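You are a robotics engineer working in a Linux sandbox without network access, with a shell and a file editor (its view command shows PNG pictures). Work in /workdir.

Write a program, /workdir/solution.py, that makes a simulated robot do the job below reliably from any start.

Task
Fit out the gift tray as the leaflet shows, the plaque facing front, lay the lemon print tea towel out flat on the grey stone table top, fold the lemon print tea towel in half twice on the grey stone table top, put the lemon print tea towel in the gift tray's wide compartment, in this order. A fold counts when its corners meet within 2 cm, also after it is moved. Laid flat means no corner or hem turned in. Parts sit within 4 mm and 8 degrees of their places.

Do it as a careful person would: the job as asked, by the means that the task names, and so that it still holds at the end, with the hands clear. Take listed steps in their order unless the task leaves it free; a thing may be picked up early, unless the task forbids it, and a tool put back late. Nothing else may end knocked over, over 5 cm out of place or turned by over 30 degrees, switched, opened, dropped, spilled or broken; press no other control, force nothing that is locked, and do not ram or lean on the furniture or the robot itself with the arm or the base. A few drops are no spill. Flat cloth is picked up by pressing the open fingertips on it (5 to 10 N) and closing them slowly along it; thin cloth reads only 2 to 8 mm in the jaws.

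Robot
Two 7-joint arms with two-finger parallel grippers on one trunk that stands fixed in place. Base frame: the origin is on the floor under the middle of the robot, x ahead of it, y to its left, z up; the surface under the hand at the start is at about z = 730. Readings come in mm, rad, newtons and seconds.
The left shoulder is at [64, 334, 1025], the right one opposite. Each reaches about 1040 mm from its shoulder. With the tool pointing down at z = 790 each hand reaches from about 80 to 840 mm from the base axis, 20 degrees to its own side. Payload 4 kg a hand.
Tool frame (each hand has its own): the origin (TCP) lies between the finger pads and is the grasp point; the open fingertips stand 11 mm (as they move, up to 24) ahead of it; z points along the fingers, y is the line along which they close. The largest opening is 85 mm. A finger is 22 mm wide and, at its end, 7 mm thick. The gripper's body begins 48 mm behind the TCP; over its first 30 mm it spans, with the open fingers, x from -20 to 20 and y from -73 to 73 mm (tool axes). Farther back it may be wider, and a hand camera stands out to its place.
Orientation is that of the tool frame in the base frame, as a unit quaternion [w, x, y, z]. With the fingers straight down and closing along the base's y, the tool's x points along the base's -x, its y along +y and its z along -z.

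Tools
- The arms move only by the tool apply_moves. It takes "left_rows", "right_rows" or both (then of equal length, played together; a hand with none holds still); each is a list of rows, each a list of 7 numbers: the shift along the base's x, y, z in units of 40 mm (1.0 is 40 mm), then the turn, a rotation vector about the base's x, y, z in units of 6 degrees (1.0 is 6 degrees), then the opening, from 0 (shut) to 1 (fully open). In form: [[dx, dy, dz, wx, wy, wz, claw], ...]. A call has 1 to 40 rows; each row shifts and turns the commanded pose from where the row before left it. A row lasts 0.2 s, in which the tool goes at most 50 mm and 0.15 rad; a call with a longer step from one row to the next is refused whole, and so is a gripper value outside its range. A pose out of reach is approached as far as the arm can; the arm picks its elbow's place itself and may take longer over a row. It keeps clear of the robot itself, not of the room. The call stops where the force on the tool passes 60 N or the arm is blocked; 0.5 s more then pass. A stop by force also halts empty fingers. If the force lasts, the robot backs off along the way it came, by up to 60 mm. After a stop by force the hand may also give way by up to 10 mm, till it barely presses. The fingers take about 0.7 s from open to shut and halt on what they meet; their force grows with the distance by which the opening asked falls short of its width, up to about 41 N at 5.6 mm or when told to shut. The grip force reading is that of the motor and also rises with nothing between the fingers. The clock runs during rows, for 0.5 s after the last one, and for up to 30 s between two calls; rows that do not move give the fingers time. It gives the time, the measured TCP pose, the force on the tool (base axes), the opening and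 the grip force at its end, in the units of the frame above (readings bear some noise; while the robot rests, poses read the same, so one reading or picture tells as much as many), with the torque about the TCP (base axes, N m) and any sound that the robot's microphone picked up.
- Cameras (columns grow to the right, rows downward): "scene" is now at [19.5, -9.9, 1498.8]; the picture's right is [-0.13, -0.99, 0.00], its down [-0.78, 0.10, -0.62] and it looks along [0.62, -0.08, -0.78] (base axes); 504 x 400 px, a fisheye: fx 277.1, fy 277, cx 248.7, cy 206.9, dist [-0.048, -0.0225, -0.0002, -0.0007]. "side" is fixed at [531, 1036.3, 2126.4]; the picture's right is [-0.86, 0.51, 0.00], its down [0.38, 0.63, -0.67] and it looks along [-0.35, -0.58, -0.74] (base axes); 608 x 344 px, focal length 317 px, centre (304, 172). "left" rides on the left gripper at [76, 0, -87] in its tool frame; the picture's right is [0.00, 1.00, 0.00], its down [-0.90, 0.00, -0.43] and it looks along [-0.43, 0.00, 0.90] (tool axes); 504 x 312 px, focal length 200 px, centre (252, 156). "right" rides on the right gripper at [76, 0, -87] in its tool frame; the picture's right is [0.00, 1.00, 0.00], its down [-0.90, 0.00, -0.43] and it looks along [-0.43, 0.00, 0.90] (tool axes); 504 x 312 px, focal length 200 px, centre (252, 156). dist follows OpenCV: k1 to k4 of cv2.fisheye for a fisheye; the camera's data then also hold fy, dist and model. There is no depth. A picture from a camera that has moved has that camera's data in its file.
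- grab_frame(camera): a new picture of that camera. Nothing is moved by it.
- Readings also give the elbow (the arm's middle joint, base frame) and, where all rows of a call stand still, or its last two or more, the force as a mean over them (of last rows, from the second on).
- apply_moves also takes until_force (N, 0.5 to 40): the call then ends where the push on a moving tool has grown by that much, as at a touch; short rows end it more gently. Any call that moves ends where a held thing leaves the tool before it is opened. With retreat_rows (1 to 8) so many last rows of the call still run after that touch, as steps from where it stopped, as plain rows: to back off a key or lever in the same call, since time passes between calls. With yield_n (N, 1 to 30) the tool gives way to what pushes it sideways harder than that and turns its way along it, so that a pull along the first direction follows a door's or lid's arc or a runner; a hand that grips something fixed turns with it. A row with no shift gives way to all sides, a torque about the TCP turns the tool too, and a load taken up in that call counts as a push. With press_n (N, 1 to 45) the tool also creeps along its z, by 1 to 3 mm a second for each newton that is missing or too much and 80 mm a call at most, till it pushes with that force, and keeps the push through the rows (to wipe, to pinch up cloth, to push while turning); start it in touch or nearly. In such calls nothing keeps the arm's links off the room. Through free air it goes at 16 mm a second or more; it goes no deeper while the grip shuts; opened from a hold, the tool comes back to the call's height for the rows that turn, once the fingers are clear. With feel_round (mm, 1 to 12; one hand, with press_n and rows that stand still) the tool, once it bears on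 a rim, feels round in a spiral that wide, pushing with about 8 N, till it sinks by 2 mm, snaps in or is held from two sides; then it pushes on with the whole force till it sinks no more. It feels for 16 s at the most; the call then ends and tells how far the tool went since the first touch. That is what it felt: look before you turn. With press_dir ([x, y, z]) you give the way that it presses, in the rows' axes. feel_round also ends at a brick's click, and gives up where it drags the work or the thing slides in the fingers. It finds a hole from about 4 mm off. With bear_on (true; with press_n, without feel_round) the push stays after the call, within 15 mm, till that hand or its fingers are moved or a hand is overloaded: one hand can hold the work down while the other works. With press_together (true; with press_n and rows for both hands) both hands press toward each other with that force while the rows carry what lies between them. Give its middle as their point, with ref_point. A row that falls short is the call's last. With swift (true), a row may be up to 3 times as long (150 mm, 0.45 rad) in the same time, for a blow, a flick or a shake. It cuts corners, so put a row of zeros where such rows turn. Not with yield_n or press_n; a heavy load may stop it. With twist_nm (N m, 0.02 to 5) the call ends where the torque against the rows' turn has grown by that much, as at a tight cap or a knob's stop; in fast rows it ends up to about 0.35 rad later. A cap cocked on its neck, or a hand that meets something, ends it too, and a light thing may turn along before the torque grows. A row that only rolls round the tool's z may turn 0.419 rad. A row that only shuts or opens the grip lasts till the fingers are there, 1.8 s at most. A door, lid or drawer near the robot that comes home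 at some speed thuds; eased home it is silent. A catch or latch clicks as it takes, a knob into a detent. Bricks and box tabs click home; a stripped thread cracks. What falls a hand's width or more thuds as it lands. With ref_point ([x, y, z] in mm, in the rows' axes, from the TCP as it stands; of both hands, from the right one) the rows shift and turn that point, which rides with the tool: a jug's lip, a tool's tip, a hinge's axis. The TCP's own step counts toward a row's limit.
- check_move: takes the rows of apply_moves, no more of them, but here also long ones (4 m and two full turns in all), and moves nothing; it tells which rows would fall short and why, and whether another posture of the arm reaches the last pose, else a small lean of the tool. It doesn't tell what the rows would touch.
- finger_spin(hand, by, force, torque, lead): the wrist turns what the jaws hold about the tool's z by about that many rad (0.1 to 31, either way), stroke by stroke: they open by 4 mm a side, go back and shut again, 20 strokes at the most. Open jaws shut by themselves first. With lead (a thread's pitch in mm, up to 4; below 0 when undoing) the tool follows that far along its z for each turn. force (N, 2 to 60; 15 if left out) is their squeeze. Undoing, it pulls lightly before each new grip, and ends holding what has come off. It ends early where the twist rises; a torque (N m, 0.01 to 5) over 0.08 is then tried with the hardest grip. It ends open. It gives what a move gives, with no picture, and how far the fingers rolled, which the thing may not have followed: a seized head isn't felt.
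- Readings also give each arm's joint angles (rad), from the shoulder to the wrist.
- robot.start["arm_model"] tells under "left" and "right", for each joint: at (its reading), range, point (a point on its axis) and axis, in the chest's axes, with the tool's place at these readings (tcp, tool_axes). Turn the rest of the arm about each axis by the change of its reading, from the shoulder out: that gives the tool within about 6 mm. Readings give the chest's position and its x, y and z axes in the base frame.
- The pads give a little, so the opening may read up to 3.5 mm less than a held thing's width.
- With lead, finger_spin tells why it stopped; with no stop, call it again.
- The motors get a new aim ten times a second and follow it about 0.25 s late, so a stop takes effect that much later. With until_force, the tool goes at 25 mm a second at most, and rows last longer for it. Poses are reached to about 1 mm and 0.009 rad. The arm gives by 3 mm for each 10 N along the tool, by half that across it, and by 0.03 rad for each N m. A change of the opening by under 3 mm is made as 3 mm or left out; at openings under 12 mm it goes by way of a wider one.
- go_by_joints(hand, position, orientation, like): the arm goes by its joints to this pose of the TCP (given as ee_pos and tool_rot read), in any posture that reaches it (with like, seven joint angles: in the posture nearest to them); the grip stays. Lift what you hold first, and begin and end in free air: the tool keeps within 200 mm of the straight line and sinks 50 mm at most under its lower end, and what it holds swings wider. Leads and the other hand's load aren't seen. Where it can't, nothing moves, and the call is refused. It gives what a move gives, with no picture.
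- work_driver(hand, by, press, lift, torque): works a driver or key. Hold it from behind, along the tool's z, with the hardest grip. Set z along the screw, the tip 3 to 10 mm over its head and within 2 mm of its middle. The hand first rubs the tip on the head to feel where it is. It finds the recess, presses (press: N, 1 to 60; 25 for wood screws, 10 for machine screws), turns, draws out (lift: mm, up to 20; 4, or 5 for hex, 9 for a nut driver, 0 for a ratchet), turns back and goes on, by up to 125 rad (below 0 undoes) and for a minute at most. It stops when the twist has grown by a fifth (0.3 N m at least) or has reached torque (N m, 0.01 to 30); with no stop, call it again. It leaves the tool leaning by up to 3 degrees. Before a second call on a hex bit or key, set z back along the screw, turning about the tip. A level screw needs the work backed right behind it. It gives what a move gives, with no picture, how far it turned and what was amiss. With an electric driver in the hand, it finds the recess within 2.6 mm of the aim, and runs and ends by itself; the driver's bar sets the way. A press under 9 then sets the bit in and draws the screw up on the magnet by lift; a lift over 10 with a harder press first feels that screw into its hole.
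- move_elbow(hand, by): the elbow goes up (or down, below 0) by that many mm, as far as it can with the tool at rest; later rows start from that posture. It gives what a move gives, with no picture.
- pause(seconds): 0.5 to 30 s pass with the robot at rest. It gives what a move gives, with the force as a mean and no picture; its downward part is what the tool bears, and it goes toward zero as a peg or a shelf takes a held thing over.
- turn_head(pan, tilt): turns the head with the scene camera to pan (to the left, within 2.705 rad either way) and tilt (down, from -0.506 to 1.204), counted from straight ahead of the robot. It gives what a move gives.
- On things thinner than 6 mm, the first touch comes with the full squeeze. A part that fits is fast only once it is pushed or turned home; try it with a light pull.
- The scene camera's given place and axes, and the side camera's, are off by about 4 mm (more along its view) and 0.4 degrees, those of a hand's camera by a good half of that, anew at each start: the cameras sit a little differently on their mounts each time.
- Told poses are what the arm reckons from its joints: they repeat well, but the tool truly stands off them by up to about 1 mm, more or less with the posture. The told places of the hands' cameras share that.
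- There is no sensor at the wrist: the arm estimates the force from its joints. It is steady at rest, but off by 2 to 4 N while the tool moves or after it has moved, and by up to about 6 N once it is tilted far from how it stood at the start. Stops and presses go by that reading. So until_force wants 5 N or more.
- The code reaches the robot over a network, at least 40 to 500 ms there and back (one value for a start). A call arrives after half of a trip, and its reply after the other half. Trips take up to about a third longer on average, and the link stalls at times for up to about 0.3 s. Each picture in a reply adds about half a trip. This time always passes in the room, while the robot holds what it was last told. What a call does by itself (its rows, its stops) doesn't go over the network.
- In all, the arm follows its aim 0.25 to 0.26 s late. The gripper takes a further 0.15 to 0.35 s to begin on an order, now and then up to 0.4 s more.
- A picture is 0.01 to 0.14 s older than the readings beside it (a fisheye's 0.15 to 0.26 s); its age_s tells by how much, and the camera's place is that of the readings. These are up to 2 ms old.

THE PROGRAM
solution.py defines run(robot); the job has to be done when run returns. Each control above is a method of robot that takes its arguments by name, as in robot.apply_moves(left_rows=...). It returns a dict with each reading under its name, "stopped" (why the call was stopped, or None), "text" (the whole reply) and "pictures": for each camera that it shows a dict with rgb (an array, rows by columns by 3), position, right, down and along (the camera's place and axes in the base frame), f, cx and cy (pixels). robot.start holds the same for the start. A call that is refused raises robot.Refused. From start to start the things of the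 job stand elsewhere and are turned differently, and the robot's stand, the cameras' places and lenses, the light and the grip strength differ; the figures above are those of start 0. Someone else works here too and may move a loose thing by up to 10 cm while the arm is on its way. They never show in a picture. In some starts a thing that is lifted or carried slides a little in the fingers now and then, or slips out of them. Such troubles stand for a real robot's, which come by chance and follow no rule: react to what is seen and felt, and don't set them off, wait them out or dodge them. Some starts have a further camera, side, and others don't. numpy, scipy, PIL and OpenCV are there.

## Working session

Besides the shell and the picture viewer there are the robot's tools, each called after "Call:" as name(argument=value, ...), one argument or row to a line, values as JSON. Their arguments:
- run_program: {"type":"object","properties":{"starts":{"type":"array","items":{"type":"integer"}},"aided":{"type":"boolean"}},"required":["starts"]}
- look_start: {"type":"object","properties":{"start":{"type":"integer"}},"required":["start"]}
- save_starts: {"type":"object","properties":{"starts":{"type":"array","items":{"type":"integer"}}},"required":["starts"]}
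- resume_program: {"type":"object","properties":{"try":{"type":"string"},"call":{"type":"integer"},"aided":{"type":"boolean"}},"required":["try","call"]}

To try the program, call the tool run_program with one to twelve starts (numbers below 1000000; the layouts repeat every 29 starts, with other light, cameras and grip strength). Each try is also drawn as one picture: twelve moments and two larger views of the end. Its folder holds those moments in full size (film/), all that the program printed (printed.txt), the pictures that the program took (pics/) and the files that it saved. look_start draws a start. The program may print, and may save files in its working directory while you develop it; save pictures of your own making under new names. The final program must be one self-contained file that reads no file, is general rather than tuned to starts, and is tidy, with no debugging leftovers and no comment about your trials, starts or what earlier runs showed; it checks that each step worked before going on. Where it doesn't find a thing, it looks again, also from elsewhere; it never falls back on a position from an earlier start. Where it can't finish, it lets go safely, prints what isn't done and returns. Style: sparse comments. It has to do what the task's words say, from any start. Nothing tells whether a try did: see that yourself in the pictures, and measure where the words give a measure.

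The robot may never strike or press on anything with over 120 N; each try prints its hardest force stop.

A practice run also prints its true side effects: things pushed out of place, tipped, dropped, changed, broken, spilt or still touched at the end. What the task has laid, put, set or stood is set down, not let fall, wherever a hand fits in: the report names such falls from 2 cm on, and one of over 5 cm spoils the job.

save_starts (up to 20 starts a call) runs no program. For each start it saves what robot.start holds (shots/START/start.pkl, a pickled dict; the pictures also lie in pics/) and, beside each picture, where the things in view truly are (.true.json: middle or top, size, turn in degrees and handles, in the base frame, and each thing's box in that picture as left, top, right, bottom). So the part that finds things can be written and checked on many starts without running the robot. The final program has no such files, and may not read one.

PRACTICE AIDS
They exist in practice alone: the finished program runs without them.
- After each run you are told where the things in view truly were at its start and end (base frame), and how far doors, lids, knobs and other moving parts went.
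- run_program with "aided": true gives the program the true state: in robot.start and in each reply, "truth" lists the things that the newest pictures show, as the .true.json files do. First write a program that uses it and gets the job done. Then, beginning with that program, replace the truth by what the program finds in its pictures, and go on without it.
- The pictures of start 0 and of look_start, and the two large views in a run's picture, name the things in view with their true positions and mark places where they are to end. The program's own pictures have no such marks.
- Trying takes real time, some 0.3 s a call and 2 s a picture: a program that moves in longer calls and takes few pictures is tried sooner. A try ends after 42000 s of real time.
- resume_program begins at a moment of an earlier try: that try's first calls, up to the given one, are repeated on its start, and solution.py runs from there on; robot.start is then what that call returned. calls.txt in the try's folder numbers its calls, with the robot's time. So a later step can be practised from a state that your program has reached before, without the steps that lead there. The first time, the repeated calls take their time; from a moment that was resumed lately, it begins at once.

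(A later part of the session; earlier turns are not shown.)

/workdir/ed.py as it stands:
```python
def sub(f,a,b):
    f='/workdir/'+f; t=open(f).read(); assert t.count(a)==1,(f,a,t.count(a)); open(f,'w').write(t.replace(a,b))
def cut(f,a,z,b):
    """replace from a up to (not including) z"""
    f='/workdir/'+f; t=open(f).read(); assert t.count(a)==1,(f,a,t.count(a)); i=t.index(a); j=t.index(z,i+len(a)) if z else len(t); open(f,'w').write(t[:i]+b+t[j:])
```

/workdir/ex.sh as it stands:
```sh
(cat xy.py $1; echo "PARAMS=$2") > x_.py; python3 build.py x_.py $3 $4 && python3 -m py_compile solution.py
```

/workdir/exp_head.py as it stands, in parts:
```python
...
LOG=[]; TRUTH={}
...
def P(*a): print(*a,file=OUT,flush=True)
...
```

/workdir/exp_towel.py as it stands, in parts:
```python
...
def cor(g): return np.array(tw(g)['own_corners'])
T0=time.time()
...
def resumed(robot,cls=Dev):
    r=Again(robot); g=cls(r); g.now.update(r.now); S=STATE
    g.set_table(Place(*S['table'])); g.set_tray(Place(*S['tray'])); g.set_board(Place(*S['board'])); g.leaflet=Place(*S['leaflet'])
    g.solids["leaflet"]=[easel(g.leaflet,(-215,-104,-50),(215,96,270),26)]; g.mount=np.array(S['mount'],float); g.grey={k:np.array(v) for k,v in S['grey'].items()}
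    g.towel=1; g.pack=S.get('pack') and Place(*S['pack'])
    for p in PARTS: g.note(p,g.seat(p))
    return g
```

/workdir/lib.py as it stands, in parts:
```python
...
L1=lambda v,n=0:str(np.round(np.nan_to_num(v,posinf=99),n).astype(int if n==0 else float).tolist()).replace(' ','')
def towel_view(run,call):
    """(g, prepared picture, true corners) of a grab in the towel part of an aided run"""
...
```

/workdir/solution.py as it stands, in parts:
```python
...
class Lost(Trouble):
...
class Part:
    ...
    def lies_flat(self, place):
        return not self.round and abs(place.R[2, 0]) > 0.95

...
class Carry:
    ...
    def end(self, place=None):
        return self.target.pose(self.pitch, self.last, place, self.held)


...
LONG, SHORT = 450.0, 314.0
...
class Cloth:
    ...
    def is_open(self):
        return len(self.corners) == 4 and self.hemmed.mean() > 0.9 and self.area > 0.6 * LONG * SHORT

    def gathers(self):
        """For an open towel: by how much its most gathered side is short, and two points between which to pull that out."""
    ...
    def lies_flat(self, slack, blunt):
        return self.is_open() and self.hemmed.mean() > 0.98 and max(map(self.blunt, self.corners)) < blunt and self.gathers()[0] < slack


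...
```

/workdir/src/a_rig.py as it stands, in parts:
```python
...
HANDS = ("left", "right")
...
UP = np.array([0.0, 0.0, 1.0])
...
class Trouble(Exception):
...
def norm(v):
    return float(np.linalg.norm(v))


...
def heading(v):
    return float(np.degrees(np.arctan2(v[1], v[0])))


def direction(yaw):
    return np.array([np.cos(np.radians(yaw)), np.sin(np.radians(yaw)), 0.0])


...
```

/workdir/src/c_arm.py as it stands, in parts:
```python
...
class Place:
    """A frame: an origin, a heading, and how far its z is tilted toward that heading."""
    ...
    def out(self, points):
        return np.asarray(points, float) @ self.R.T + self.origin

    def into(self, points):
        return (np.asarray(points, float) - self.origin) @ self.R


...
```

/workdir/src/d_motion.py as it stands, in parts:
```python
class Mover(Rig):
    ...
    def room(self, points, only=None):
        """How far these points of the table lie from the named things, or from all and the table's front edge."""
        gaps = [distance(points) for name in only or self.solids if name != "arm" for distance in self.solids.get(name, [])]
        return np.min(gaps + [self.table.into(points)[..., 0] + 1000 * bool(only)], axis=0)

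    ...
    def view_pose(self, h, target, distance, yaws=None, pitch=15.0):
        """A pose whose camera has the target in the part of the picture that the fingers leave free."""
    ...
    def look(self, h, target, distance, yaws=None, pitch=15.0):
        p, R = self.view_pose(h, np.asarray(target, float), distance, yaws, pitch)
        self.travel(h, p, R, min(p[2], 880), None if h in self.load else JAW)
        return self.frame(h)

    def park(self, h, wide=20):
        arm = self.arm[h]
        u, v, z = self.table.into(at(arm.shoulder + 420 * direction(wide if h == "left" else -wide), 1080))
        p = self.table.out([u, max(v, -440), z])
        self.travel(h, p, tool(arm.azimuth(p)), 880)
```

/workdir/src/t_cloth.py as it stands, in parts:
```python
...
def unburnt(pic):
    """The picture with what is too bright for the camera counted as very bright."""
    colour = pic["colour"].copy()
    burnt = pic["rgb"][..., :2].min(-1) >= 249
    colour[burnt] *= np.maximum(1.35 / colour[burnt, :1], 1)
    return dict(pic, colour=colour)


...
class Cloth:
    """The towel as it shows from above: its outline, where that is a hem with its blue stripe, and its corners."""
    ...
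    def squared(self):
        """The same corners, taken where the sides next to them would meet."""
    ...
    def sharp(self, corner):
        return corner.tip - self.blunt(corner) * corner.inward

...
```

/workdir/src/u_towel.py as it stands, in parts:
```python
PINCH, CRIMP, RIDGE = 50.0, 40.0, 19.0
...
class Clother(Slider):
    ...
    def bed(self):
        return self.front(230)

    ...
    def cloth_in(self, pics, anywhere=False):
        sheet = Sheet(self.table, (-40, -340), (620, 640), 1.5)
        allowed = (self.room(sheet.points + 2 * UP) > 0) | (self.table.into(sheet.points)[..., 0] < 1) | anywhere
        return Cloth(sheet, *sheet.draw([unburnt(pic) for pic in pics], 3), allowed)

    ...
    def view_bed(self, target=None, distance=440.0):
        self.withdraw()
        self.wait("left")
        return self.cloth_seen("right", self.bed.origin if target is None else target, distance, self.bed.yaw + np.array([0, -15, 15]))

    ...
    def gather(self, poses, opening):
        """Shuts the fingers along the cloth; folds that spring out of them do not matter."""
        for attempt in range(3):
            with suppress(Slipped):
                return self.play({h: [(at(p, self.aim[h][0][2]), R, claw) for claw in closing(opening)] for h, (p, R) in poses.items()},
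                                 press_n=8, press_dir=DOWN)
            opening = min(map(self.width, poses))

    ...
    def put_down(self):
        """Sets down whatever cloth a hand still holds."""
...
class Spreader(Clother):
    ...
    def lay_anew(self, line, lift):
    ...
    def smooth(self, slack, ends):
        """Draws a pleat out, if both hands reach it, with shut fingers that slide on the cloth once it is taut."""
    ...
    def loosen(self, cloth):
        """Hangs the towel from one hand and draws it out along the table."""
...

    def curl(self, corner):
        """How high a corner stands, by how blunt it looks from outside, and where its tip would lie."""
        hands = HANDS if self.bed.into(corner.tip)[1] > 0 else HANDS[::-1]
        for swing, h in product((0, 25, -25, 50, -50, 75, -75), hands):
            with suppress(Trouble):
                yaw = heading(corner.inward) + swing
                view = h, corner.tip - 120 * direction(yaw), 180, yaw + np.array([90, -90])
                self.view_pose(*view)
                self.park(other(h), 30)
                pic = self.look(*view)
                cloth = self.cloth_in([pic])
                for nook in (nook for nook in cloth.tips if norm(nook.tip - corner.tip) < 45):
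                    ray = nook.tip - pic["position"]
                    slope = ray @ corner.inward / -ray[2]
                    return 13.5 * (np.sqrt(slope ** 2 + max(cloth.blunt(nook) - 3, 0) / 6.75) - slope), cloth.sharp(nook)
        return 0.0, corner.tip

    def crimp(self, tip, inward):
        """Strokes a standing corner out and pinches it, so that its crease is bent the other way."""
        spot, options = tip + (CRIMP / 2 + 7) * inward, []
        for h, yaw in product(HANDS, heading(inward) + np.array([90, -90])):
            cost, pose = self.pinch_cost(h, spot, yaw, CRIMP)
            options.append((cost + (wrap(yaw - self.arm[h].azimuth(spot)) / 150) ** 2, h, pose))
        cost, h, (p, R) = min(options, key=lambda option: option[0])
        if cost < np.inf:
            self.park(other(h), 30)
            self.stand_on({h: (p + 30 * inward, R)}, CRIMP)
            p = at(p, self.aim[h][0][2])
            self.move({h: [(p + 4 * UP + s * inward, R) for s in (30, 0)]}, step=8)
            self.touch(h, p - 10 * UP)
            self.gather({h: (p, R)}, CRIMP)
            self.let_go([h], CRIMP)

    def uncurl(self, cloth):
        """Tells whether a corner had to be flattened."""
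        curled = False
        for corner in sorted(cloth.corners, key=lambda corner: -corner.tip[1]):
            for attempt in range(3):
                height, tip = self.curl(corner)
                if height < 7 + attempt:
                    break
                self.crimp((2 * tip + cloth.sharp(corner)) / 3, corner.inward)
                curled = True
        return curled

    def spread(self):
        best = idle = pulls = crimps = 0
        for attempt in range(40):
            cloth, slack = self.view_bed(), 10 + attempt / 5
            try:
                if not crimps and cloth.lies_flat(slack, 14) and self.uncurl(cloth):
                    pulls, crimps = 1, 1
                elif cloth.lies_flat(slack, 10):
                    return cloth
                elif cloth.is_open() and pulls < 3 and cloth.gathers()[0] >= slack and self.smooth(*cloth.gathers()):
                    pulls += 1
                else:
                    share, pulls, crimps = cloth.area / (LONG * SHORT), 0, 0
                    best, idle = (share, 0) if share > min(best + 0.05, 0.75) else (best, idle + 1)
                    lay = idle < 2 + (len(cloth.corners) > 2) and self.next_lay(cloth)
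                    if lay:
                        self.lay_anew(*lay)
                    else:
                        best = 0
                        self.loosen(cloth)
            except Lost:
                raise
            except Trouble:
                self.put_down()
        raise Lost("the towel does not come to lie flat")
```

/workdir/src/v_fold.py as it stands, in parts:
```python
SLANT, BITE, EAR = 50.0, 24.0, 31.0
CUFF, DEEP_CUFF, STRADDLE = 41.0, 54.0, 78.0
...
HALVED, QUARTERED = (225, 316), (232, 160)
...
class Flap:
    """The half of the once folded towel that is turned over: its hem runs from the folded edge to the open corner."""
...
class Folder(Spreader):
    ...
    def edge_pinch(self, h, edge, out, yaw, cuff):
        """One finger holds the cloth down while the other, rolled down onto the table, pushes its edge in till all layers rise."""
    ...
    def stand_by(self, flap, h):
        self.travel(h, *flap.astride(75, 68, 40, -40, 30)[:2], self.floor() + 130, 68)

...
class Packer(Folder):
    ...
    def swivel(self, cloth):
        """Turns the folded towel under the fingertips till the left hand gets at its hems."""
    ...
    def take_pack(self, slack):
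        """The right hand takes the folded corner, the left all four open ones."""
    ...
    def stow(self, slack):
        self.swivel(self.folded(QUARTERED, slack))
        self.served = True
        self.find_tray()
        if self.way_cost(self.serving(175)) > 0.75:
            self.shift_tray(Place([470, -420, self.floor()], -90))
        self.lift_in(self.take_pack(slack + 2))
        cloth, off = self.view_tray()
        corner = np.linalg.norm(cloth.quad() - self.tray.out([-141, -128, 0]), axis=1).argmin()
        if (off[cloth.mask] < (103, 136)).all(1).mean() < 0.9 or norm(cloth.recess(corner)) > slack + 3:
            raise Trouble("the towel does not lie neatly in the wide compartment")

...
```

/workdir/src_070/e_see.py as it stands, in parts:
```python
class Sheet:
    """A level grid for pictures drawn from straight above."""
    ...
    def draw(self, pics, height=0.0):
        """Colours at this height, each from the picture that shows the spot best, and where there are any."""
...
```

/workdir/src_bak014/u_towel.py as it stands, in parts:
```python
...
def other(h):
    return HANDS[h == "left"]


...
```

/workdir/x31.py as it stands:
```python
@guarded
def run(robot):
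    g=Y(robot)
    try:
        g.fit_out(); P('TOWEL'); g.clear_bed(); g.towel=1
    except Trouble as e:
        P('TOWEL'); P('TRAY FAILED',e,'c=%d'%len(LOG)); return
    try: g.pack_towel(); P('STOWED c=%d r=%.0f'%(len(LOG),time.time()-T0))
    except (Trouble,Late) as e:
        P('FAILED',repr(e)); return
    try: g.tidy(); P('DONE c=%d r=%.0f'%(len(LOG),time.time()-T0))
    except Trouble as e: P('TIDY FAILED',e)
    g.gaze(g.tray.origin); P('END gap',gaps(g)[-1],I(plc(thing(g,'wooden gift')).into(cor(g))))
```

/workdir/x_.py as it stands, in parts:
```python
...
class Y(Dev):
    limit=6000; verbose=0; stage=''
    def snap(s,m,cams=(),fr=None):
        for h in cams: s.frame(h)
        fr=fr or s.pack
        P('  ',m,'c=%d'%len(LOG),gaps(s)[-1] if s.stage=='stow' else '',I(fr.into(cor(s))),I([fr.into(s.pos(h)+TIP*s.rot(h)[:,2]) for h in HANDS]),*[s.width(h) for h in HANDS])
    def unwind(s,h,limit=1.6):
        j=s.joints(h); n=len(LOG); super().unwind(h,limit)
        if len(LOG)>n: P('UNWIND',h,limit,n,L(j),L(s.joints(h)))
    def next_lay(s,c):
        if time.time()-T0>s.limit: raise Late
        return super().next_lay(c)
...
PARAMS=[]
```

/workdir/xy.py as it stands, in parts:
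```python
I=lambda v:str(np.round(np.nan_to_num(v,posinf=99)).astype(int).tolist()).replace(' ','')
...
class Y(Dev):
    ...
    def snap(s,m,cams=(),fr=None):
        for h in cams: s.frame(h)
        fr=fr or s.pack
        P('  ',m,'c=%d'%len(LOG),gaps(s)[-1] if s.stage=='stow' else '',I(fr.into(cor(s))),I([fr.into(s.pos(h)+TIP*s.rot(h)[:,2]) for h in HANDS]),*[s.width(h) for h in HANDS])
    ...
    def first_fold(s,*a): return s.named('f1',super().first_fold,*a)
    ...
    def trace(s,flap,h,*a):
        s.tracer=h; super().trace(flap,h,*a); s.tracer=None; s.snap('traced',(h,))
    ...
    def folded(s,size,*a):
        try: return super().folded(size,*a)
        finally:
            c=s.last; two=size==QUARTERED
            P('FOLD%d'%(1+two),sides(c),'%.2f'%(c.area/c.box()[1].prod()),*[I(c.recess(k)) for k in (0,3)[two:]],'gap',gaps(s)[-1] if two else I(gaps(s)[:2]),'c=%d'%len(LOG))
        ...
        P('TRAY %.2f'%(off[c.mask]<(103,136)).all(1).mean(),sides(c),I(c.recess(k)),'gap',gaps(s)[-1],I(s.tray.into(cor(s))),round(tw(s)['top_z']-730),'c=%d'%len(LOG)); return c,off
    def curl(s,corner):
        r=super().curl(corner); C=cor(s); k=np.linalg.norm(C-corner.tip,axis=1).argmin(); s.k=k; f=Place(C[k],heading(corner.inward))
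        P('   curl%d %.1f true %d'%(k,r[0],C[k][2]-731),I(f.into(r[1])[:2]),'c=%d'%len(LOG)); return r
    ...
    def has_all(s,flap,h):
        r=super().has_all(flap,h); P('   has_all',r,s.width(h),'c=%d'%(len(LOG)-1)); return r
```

View /workdir/v/b.png

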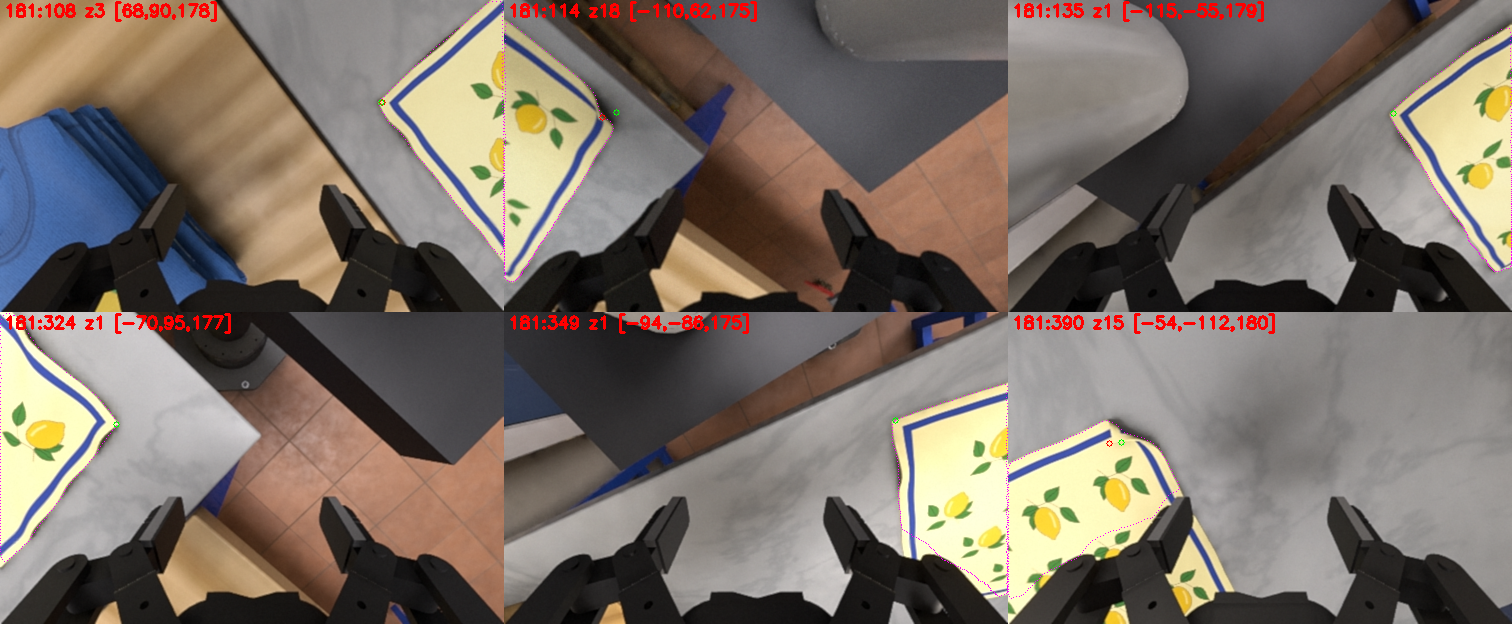

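```bash
cd /workdir && python3 - <<'E'
from ed import *
cut('src/u_towel.py','    def curl(self, corner):','    def crimp(','''    def border(self, pic, place):
        """How far along a corner's diagonal the cloth begins, and how far the stripe."""
        sheet = Sheet(place, (-45, -130), (150, 130), 1)
        cloth = Cloth(sheet, *sheet.draw([unburnt(pic)], 2), self.room(sheet.points + 2 * UP, ("tray", "board")) > 0)
        x, y, _ = np.moveaxis(place.into(sheet.points), -1, 0)
        return [np.sort(np.where(mask & (abs(y) < 28), x, 60).ravel())[:6].mean() for mask in (cloth.mask, cloth.stripe)]

    def curl(self, place):
        """Seen from outside, the plain border of a corner is the narrower the more the corner stands up."""
        hands = HANDS if self.bed.into(place.origin)[1] > 0 else HANDS[::-1]
        for (back, swing), h in product(((115, 0), (115, 28), (115, -28), (115, 55), (115, -55), (50, 0), (0, 0)), hands):
            with suppress(Trouble):
                yaw = place.yaw + swing
                view = h, place.origin - back * direction(yaw), 185, yaw + np.array([90, -90])
                if norm((self.view_pose(*view)[0] - self.arm[other(h)].shoulder)[:2]) > 190:
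                    self.park(other(h), 30)
                    return self.border(self.look(*view), place)
        return 0.0, np.inf

''')
cut('src/u_towel.py','            for attempt in range(3):\n                height','        return curled','''            place = Place(cloth.sharp(corner), heading(corner.inward))
            for least in (6, 5, 4):
                rim, stripe = self.curl(place)
                if stripe - rim > least:
                    break
                self.crimp(place.out([(stripe - 15) / 2, 0, 0]), corner.inward)
                curled = True
''')
sub('src/u_towel.py','self.view_bed(), 10 + attempt / 5','self.view_bed(), 10 + attempt / 5 + 3 * pulls')
sub('src/u_towel.py','pulls, crimps = 1, 1','pulls, crimps = max(pulls, 1), 1')
E
cat > t69.py <<'E'
from lib import *
for over,calls in ((105,(108,114,135,142)),(320,(324,327,349,390))):
    g,pic,co=towel_view('080_start181',over)
    pics=[pic]
    try: pics.append(towel_view('080_start181',over-2)[1])
    except Exception: pass
    cloth=g.cloth_in(pics)
    for c in calls:
        g,pic,co=towel_view('080_start181',c); t=min(co,key=lambda q:norm((q-pic['position'])[:2])); n=min(cloth.tips,key=lambda n:norm(n.tip-t))
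        place=Place(cloth.sharp(n),heading(n.inward)); b=g.border(pic,place); print(c,L1(b,1),round(b[1]-b[0],1),L1(place.into(t)))
E
python3 t69.py
```

```text
108 [-3.5,6.7] 10.2 [-1,2,3]
114 [15.3,24.0] 8.7 [10,2,18]
135 [4.7,15.5] 10.8 [9,-1,1]
142 [5.5,17.3] 11.8 [3,-2,1]
324 [3.7,15.5] 11.8 [6,6,1]
327 [-5.3,6.5] 11.8 [-3,0,1]
349 [1.7,14.5] 12.8 [4,-1,1]
390 [11.2,16.3] 5.2 [28,3,15]
```

```bash
cd /workdir && cat >> t69.py <<'E'
        sheet = Sheet(place, (-45, -130), (150, 130), 1)
        cl = Cloth(sheet, *sheet.draw([unburnt(pic)], 2), True); x, y, _ = np.moveaxis(place.into(sheet.points), -1, 0)
        ox,oy,_=place.into(cl.outline).T; out=[]
        for lo,hi,pc in ((12,36,20),(16,45,20),(16,45,50)):
            a=[np.percentile((ox-s*oy)[(s*oy>lo)&(s*oy<hi)&(ox<80)],pc) for s in (1,-1)]; out.append(np.array([(a[0]+a[1])/2,(a[1]-a[0])/2])-place.into(t)[:2])
        print('    depth',[round(float(np.sort(cl.depth[cl.stripe&(abs(y)<35)&(x<b[1]+k)])[:6].mean()),1) for k in (6,12,20)],L1(out))
E
python3 t69.py
```

```text
108 [-3.5,6.7] 10.2 [-1,2,3]
    depth [7.9, 7.9, 7.9] [[-7,-2],[-7,-2],[-6,-1]]
114 [15.3,24.0] 8.7 [10,2,18]
    depth [5.7, 5.7, 5.7] [[-10,1],[-10,0],[-10,1]]
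135 [4.7,15.5] 10.8 [9,-1,1]
    depth [8.5, 8.5, 8.5] [[-9,1],[-9,1],[-8,0]]
142 [5.5,17.3] 11.8 [3,-2,1]
    depth [9.4, 9.2, 9.2] [[-3,2],[-3,2],[-3,2]]
324 [3.7,15.5] 11.8 [6,6,1]
    depth [9.6, 9.2, 8.8] [[-8,-3],[-8,-3],[-7,-2]]
327 [-5.3,6.5] 11.8 [-3,0,1]
    depth [9.2, 9.1, 8.7] [[-4,-1],[-4,-1],[-4,-1]]
349 [1.7,14.5] 12.8 [4,-1,1]
    depth [9.6, 9.6, 9.6] [[-5,-1],[-4,0],[-3,1]]
390 [11.2,16.3] 5.2 [28,3,15]
    depth [1.1, 1.1, 1.1] [[-35,0],[-38,1],[-36,1]]
```

```bash
cd /workdir && python3 - <<'E'
from ed import *
cut('src/u_towel.py','    def border(self, pic, place):','        hands = HANDS if self.bed','''    def mitre(self, pic, place):
        """Where the hems at a corner would meet, and how far behind that, along the diagonal, the cloth begins."""
        sheet = Sheet(place, (-45, -130), (150, 130), 1)
        cloth = Cloth(sheet, *sheet.draw([unburnt(pic)], 2), self.room(sheet.points + 2 * UP, ("tray", "board")) > 0)
        x, y, _ = place.into(cloth.outline).T
        hems = [(x - side * y)[(abs(side * y - 28) < 14) & (x < 80)] for side in (1, -1)]
        if not all(map(len, hems)):
            raise Trouble("the corner is not in view")
        a, b = (np.percentile(hem, 25) for hem in hems)
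        return place.out([(a + b) / 2, (b - a) / 2, 0]), x[abs(y) < 42].min() - (a + b) / 2

    def curl(self, place):
        """Looks at a corner from outside, where it seems the blunter the more it stands up."""
''')
sub('src/u_towel.py','''                    return self.border(self.look(*view), place)
        return 0.0, np.inf
''','''                    return self.mitre(self.look(*view), place)
        return place.origin, 0.0
''')
cut('src/u_towel.py','            for least in (6, 5, 4):','        return curled','''            for most in (10, 11, 12):
                tip, blunt = self.curl(place)
                if blunt < most:
                    break
                self.crimp(tip, corner.inward)
                curled = True
''')
sub('src/u_towel.py','tip + (CRIMP / 2 + 7) * inward','tip + (CRIMP / 2 + 11) * inward')
cut('xy.py','    def curl(s,corner):','    def crimp','''    def curl(s,place):
        r=super().curl(place); C=cor(s); k=np.linalg.norm(C-place.origin,axis=1).argmin(); s.k=k
        P('   curl%d %.1f true'%(k,r[1]),I(Place(r[0],place.yaw).into(C[k])),'c=%d'%len(LOG)); return r
''')
E
cat > t69.py <<'E'
from lib import *
for over,calls in ((105,(108,114,135,142)),(320,(324,327,349,390))):
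    g,pic,co=towel_view('080_start181',over)
    pics=[pic]
    try: pics.append(towel_view('080_start181',over-2)[1])
    except Exception: pass
    cloth=g.cloth_in(pics)
    for c in calls:
        g,pic,co=towel_view('080_start181',c); t=min(co,key=lambda q:norm((q-pic['position'])[:2])); n=min(cloth.tips,key=lambda n:norm(n.tip-t))
        place=Place(cloth.sharp(n),heading(n.inward)); b=g.mitre(pic,place); print(c,round(b[1],1),L1(Place(b[0],place.yaw).into(t)))
E
python3 t69.py; cat > x35.py <<'E'
class Z(Y):
    def view_bed(s,*a):
        if time.time()-T0>PARAMS[0]: raise Late
        return super().view_bed(*a)
@guarded
def run(robot):
    g=resumed(robot,Z); g.towel=1
    g.uncurl(g.view_bed()); g.first_fold(g.view_bed()); c=g.folded(HALVED,30)
    a,b,c,d=c.squared(); flap=Flap([b,a],[c,d]); g.stand_by(flap,'right')
    g.edge_pinch("left", b - BITE * flap.out, -flap.along, flap.yaw + 90, DEEP_CUFF); g.trace(flap, "right", DEEP_CUFF + 18, flap.length - EAR, 0); g.has_all(flap,'right'); g.snap('after')
E
./ex.sh x35.py "[1200]" 074_start181 397
```

```text
108 3.8 [7,2,3]
114 15.9 [10,0,18]
135 4.4 [9,0,1]
142 5.4 [3,-2,1]
324 5.6 [8,3,1]
327 2.1 [4,1,1]
349 1.5 [4,0,1]
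390 20.4 [37,-1,15]
```

Call:
resume_program(
  try="074_start181",
  call=397,
  aided=true,
)

```text
start 181: the program ran to its end; ended at 1141 s after 72 calls; force stops 0; side effects: gt towel is still touched; picture: runs/081_start181/film.png
truly, at the start (base frame, mm): wooden gift tray middle [403.0, -730.0, 748.0], turned -7.0 degrees; tray divider middle [412.0, -18.0, 761.0], turned -85.0 degrees; blue gift cup middle [358.0, 23.0, 764.0], turned 141.0 degrees; yellow gift cup middle [416.0, 167.0, 749.0], turned -135.0 degrees; green gift cup middle [287.0, 165.0, 749.0], turned -33.0 degrees; citrus candle middle [484.0, 26.0, 764.0], turned -4.0 degrees; gift plaque middle [526.0, 79.0, 768.0], turned -85.0 degrees; lemon print tea towel middle [341.0, -320.0, 751.0], its own corners [[431.0, -318.0, 731.0], [328.0, -194.0, 731.0], [274.0, -433.0, 731.0], [440.0, -325.0, 749.0]], 28% lying open; grey stone table top top [597.0, -311.0, 730.0], turned 85.0 degrees; gift tray's wide compartment top [357.0, -724.0, 736.0], turned -7.0 degrees; cup board middle [407.0, 41.0, 740.0], turned -85.0 degrees
truly, at the end (base frame, mm): wooden gift tray middle [403.0, -730.0, 748.0], turned -7.0 degrees; tray divider middle [457.0, -737.0, 759.0], turned -7.0 degrees; yellow gift cup middle [498.0, -783.0, 764.0], turned -141.0 degrees; green gift cup middle [505.0, -725.0, 764.0], turned 65.0 degrees; citrus candle middle [511.0, -667.0, 765.0], turned 63.0 degrees; gift plaque middle [517.0, -628.0, 768.0], turned -8.0 degrees; lemon print tea towel middle [446.0, -69.0, 734.0], its own corners [[379.0, -235.0, 755.0], [379.0, -236.0, 757.0], [307.0, 60.0, 738.0], [316.0, 57.0, 731.0]], 47% lying open; grey stone table top top [597.0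, -311.0, 730.0], turned 85.0 degrees; cup board middle [845.0, 5.0, 740.0], turned -94.0 degrees
```

```bash
cd /workdir; grep -v "unroll\|stretched" runs/081_start181/out.txt | sed -E 's/, /,/g; s/ t=[0-9]+//; s/ 85.[0-9] 85.[0-9]//' | cut -c1-150 | head -40
```

```text
S1r a=0.99 n=4 [293,445,294,438] [3,7,3,6] hem=0.99 c=5 r=12 [[377,516,8],[413,73,1],[115,46,1],[82,478,22]] 0.97
   curl0 7.2 true [8,-1,8] c=9
   curl3 17.2 true [20,-6,22] c=13
   crimp -> [1,-5,1]
   curl3 10.9 true [12,-7,1] c=25
   curl1 8.5 true [8,-6,1] c=28
   curl2 2.1 true [2,1,1] c=31
S2r a=0.99 n=4 [302,443,296,434] [5,8,4,2] hem=0.98 c=36 r=221 [[368,528,8],[413,87,1],[108,53,1],[70,493,1]] 0.98 85.2 84.9
   shear 3
   pinch right 2.8/8 left 2.8/8
S3r a=0.52 n=2 c=56 r=568 [[177,53,1],[170,55,5],[78,350,8],[87,349,1]] 0.51
FOLD1 [230,319,229,310] 0.98 [1,1] [3,0] gap [9,12] c=56
   traced c=68  [[-118,-152,25],[-119,-153,27],[-122,151,8],[-114,146,1]] [[47,-135,7],[-101,-132,10]] 8.1 2.5
   has_all True 2.5 c=70
   after c=71  [[-118,-152,25],[-119,-153,27],[-122,151,8],[-114,146,1]] [[47,-135,7],[-101,-133,10]] 8.1 2.5
```

```bash
cd /workdir && python3 - <<'E'
from ed import *
cut('src/u_towel.py','    def uncurl(self, cloth):',None,'''    def uncurl(self, place):
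        """Tells whether this corner lies flat in the end."""
        for most in (10, 13, 14):
            tip, blunt = self.curl(place)
            if blunt < most:
                return True
            self.crimp(tip, place.R[:, 0])
        return self.curl(place)[1] < 14

    def spread(self):
        best = idle = pulls = 0
        for attempt in range(40):
            cloth, slack = self.view_bed(), 10 + attempt / 5 + 3 * pulls
            try:
                if cloth.lies_flat(slack, 17):
                    corners = sorted(cloth.corners, key=lambda corner: -corner.tip[1])
                    flat = [self.uncurl(Place(cloth.sharp(corner), heading(corner.inward))) for corner in corners]
                    cloth = self.view_bed()
                    if cloth.lies_flat(slack + 4, 12) and (all(flat) or attempt > 24):
                        return cloth
                if cloth.is_open() and pulls < 3 and cloth.gathers()[0] >= slack and self.smooth(*cloth.gathers()):
                    pulls += 1
                    continue
                share, pulls = cloth.area / (LONG * SHORT), 0
                best, idle = (share, 0) if share > min(best + 0.05, 0.75) else (best, idle + 1)
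                lay = idle < 2 + (len(cloth.corners) > 2) and self.next_lay(cloth)
                if lay:
                    self.lay_anew(*lay)
                else:
                    best = 0
                    self.loosen(cloth)
            except Lost:
                raise
            except Trouble:
                self.put_down()
        raise Lost("the towel does not come to lie flat")
''')
sub('src/v_fold.py','self.swivel(self.folded(QUARTERED, slack))','self.swivel(self.folded(QUARTERED, slack + 2))')
sub('src/v_fold.py','self.take_pack(slack + 2)','self.take_pack(slack + 3)')
E
sed -i 's/limit=6000/limit=5200/' xy.py; ./ex.sh x35.py "[1200]" 074_start181 397 && timeout 500 python3 fk2.py 2>&1 | tail -1 | cut -c1-140; grep -c curl /tmp/fk/out.txt; cat xy.py x31.py > x_.py && python3 build.py x_.py && python3 -m py_compile solution.py; ls fk*.py fake.py; rm -rf src_081; cp -r src src_081
```

```text
<run_path>.Trouble: the fingers do not get all layers of the folded towel
40
fake.py
fk2.py
```

```bash
cd /workdir && wc -l solution.py src/*.py && cat xy.py && cat x31.py
```

```text
  2673 solution.py
   162 src/a_rig.py
    35 src/b_cam.py
   167 src/c_arm.py
   152 src/d_motion.py
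   139 src/e_see.py
    94 src/f_fit.py
   221 src/g_scene.py
   237 src/h_parts.py
   257 src/i_fitter.py
    91 src/s_slide.py
   210 src/t_cloth.py
   407 src/u_towel.py
   312 src/v_fold.py
    15 src/z_run.py
  5172 total
I=lambda v:str(np.round(np.nan_to_num(v,posinf=99)).astype(int).tolist()).replace(' ','')
def sides(c): q=c.squared(); return I([norm(q[i]-q[(i+1)%4]) for i in range(4)])
class Late(Exception): pass
class Y(Dev):
    limit=5200; verbose=0; stage=''
    def snap(s,m,cams=(),fr=None):
        for h in cams: s.frame(h)
        fr=fr or s.pack
        P('  ',m,'c=%d'%len(LOG),gaps(s)[-1] if s.stage=='stow' else '',I(fr.into(cor(s))),I([fr.into(s.pos(h)+TIP*s.rot(h)[:,2]) for h in HANDS]),*[s.width(h) for h in HANDS])
    def unwind(s,h,limit=1.6):
        j=s.joints(h); n=len(LOG); super().unwind(h,limit)
        if len(LOG)>n: P('UNWIND',h,limit,n,L(j),L(s.joints(h)))
    def next_lay(s,c):
        if time.time()-T0>s.limit: raise Late
        return super().next_lay(c)
    def pinch_both(s,lift,o,shear=0):
        if shear: P('   shear %.0f'%shear)
        super().pinch_both(lift,o,shear)
    def named(s,name,f,*a):
        s.stage=name
        try: return f(*a)
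        except Trouble as e: P('X',name,str(e)[:130]); raise
        finally: s.stage=''
    def first_fold(s,*a): return s.named('f1',super().first_fold,*a)
    def second_fold(s,*a): return s.named('f2',super().second_fold,*a)
    def stow(s,*a): return s.named('stow',super().stow,*a)
    def take_out(s): P('TAKE OUT'); return s.named('out',super().take_out)
    def trace(s,flap,h,*a):
        s.tracer=h; super().trace(flap,h,*a); s.tracer=None; s.snap('traced',(h,))
    tracer=None
    def move(s,*a,**k):
        r=super().move(*a,**k)
        if s.tracer and s.verbose: s.snap('.',(s.tracer,))
        return r
    def unroll(s,h,*a):
        s.snap('unroll',HANDS if s.verbose else (h,)); super().unroll(h,*a)
    def folded(s,size,*a):
        try: return super().folded(size,*a)
        finally:
            c=s.last; two=size==QUARTERED
            P('FOLD%d'%(1+two),sides(c),'%.2f'%(c.area/c.box()[1].prod()),*[I(c.recess(k)) for k in (0,3)[two:]],'gap',gaps(s)[-1] if two else I(gaps(s)[:2]),'c=%d'%len(LOG))
    def view_tray(s):
        c,off=super().view_tray(); k=np.linalg.norm(c.quad()-s.tray.out([-141,-128,0]),axis=1).argmin()
        P('TRAY %.2f'%(off[c.mask]<(103,136)).all(1).mean(),sides(c),I(c.recess(k)),'gap',gaps(s)[-1],I(s.tray.into(cor(s))),round(tw(s)['top_z']-730),'c=%d'%len(LOG)); return c,off
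    def curl(s,place):
        r=super().curl(place); C=cor(s); k=np.linalg.norm(C-place.origin,axis=1).argmin(); s.k=k
        P('   curl%d %.1f true'%(k,r[1]),I(Place(r[0],place.yaw).into(C[k])),'c=%d'%len(LOG)); return r
    def crimp(s,tip,inward):
        super().crimp(tip,inward); P('   crimp ->',I(Place(tip,heading(inward)).into(cor(s)[s.k])))
    def has_all(s,flap,h):
        r=super().has_all(flap,h); P('   has_all',r,s.width(h),'c=%d'%(len(LOG)-1)); return r
@guarded
def run(robot):
    g=Y(robot)
    try:
        g.fit_out(); P('TOWEL'); g.clear_bed(); g.towel=1
    except Trouble as e:
        P('TOWEL'); P('TRAY FAILED',e,'c=%d'%len(LOG)); return
    try: g.pack_towel(); P('STOWED c=%d r=%.0f'%(len(LOG),time.time()-T0))
    except (Trouble,Late) as e:
        P('FAILED',repr(e)); return
    try: g.tidy(); P('DONE c=%d r=%.0f'%(len(LOG),time.time()-T0))
    except Trouble as e: P('TIDY FAILED',e)
    g.gaze(g.tray.origin); P('END gap',gaps(g)[-1],I(plc(thing(g,'wooden gift')).into(cor(g))))
```

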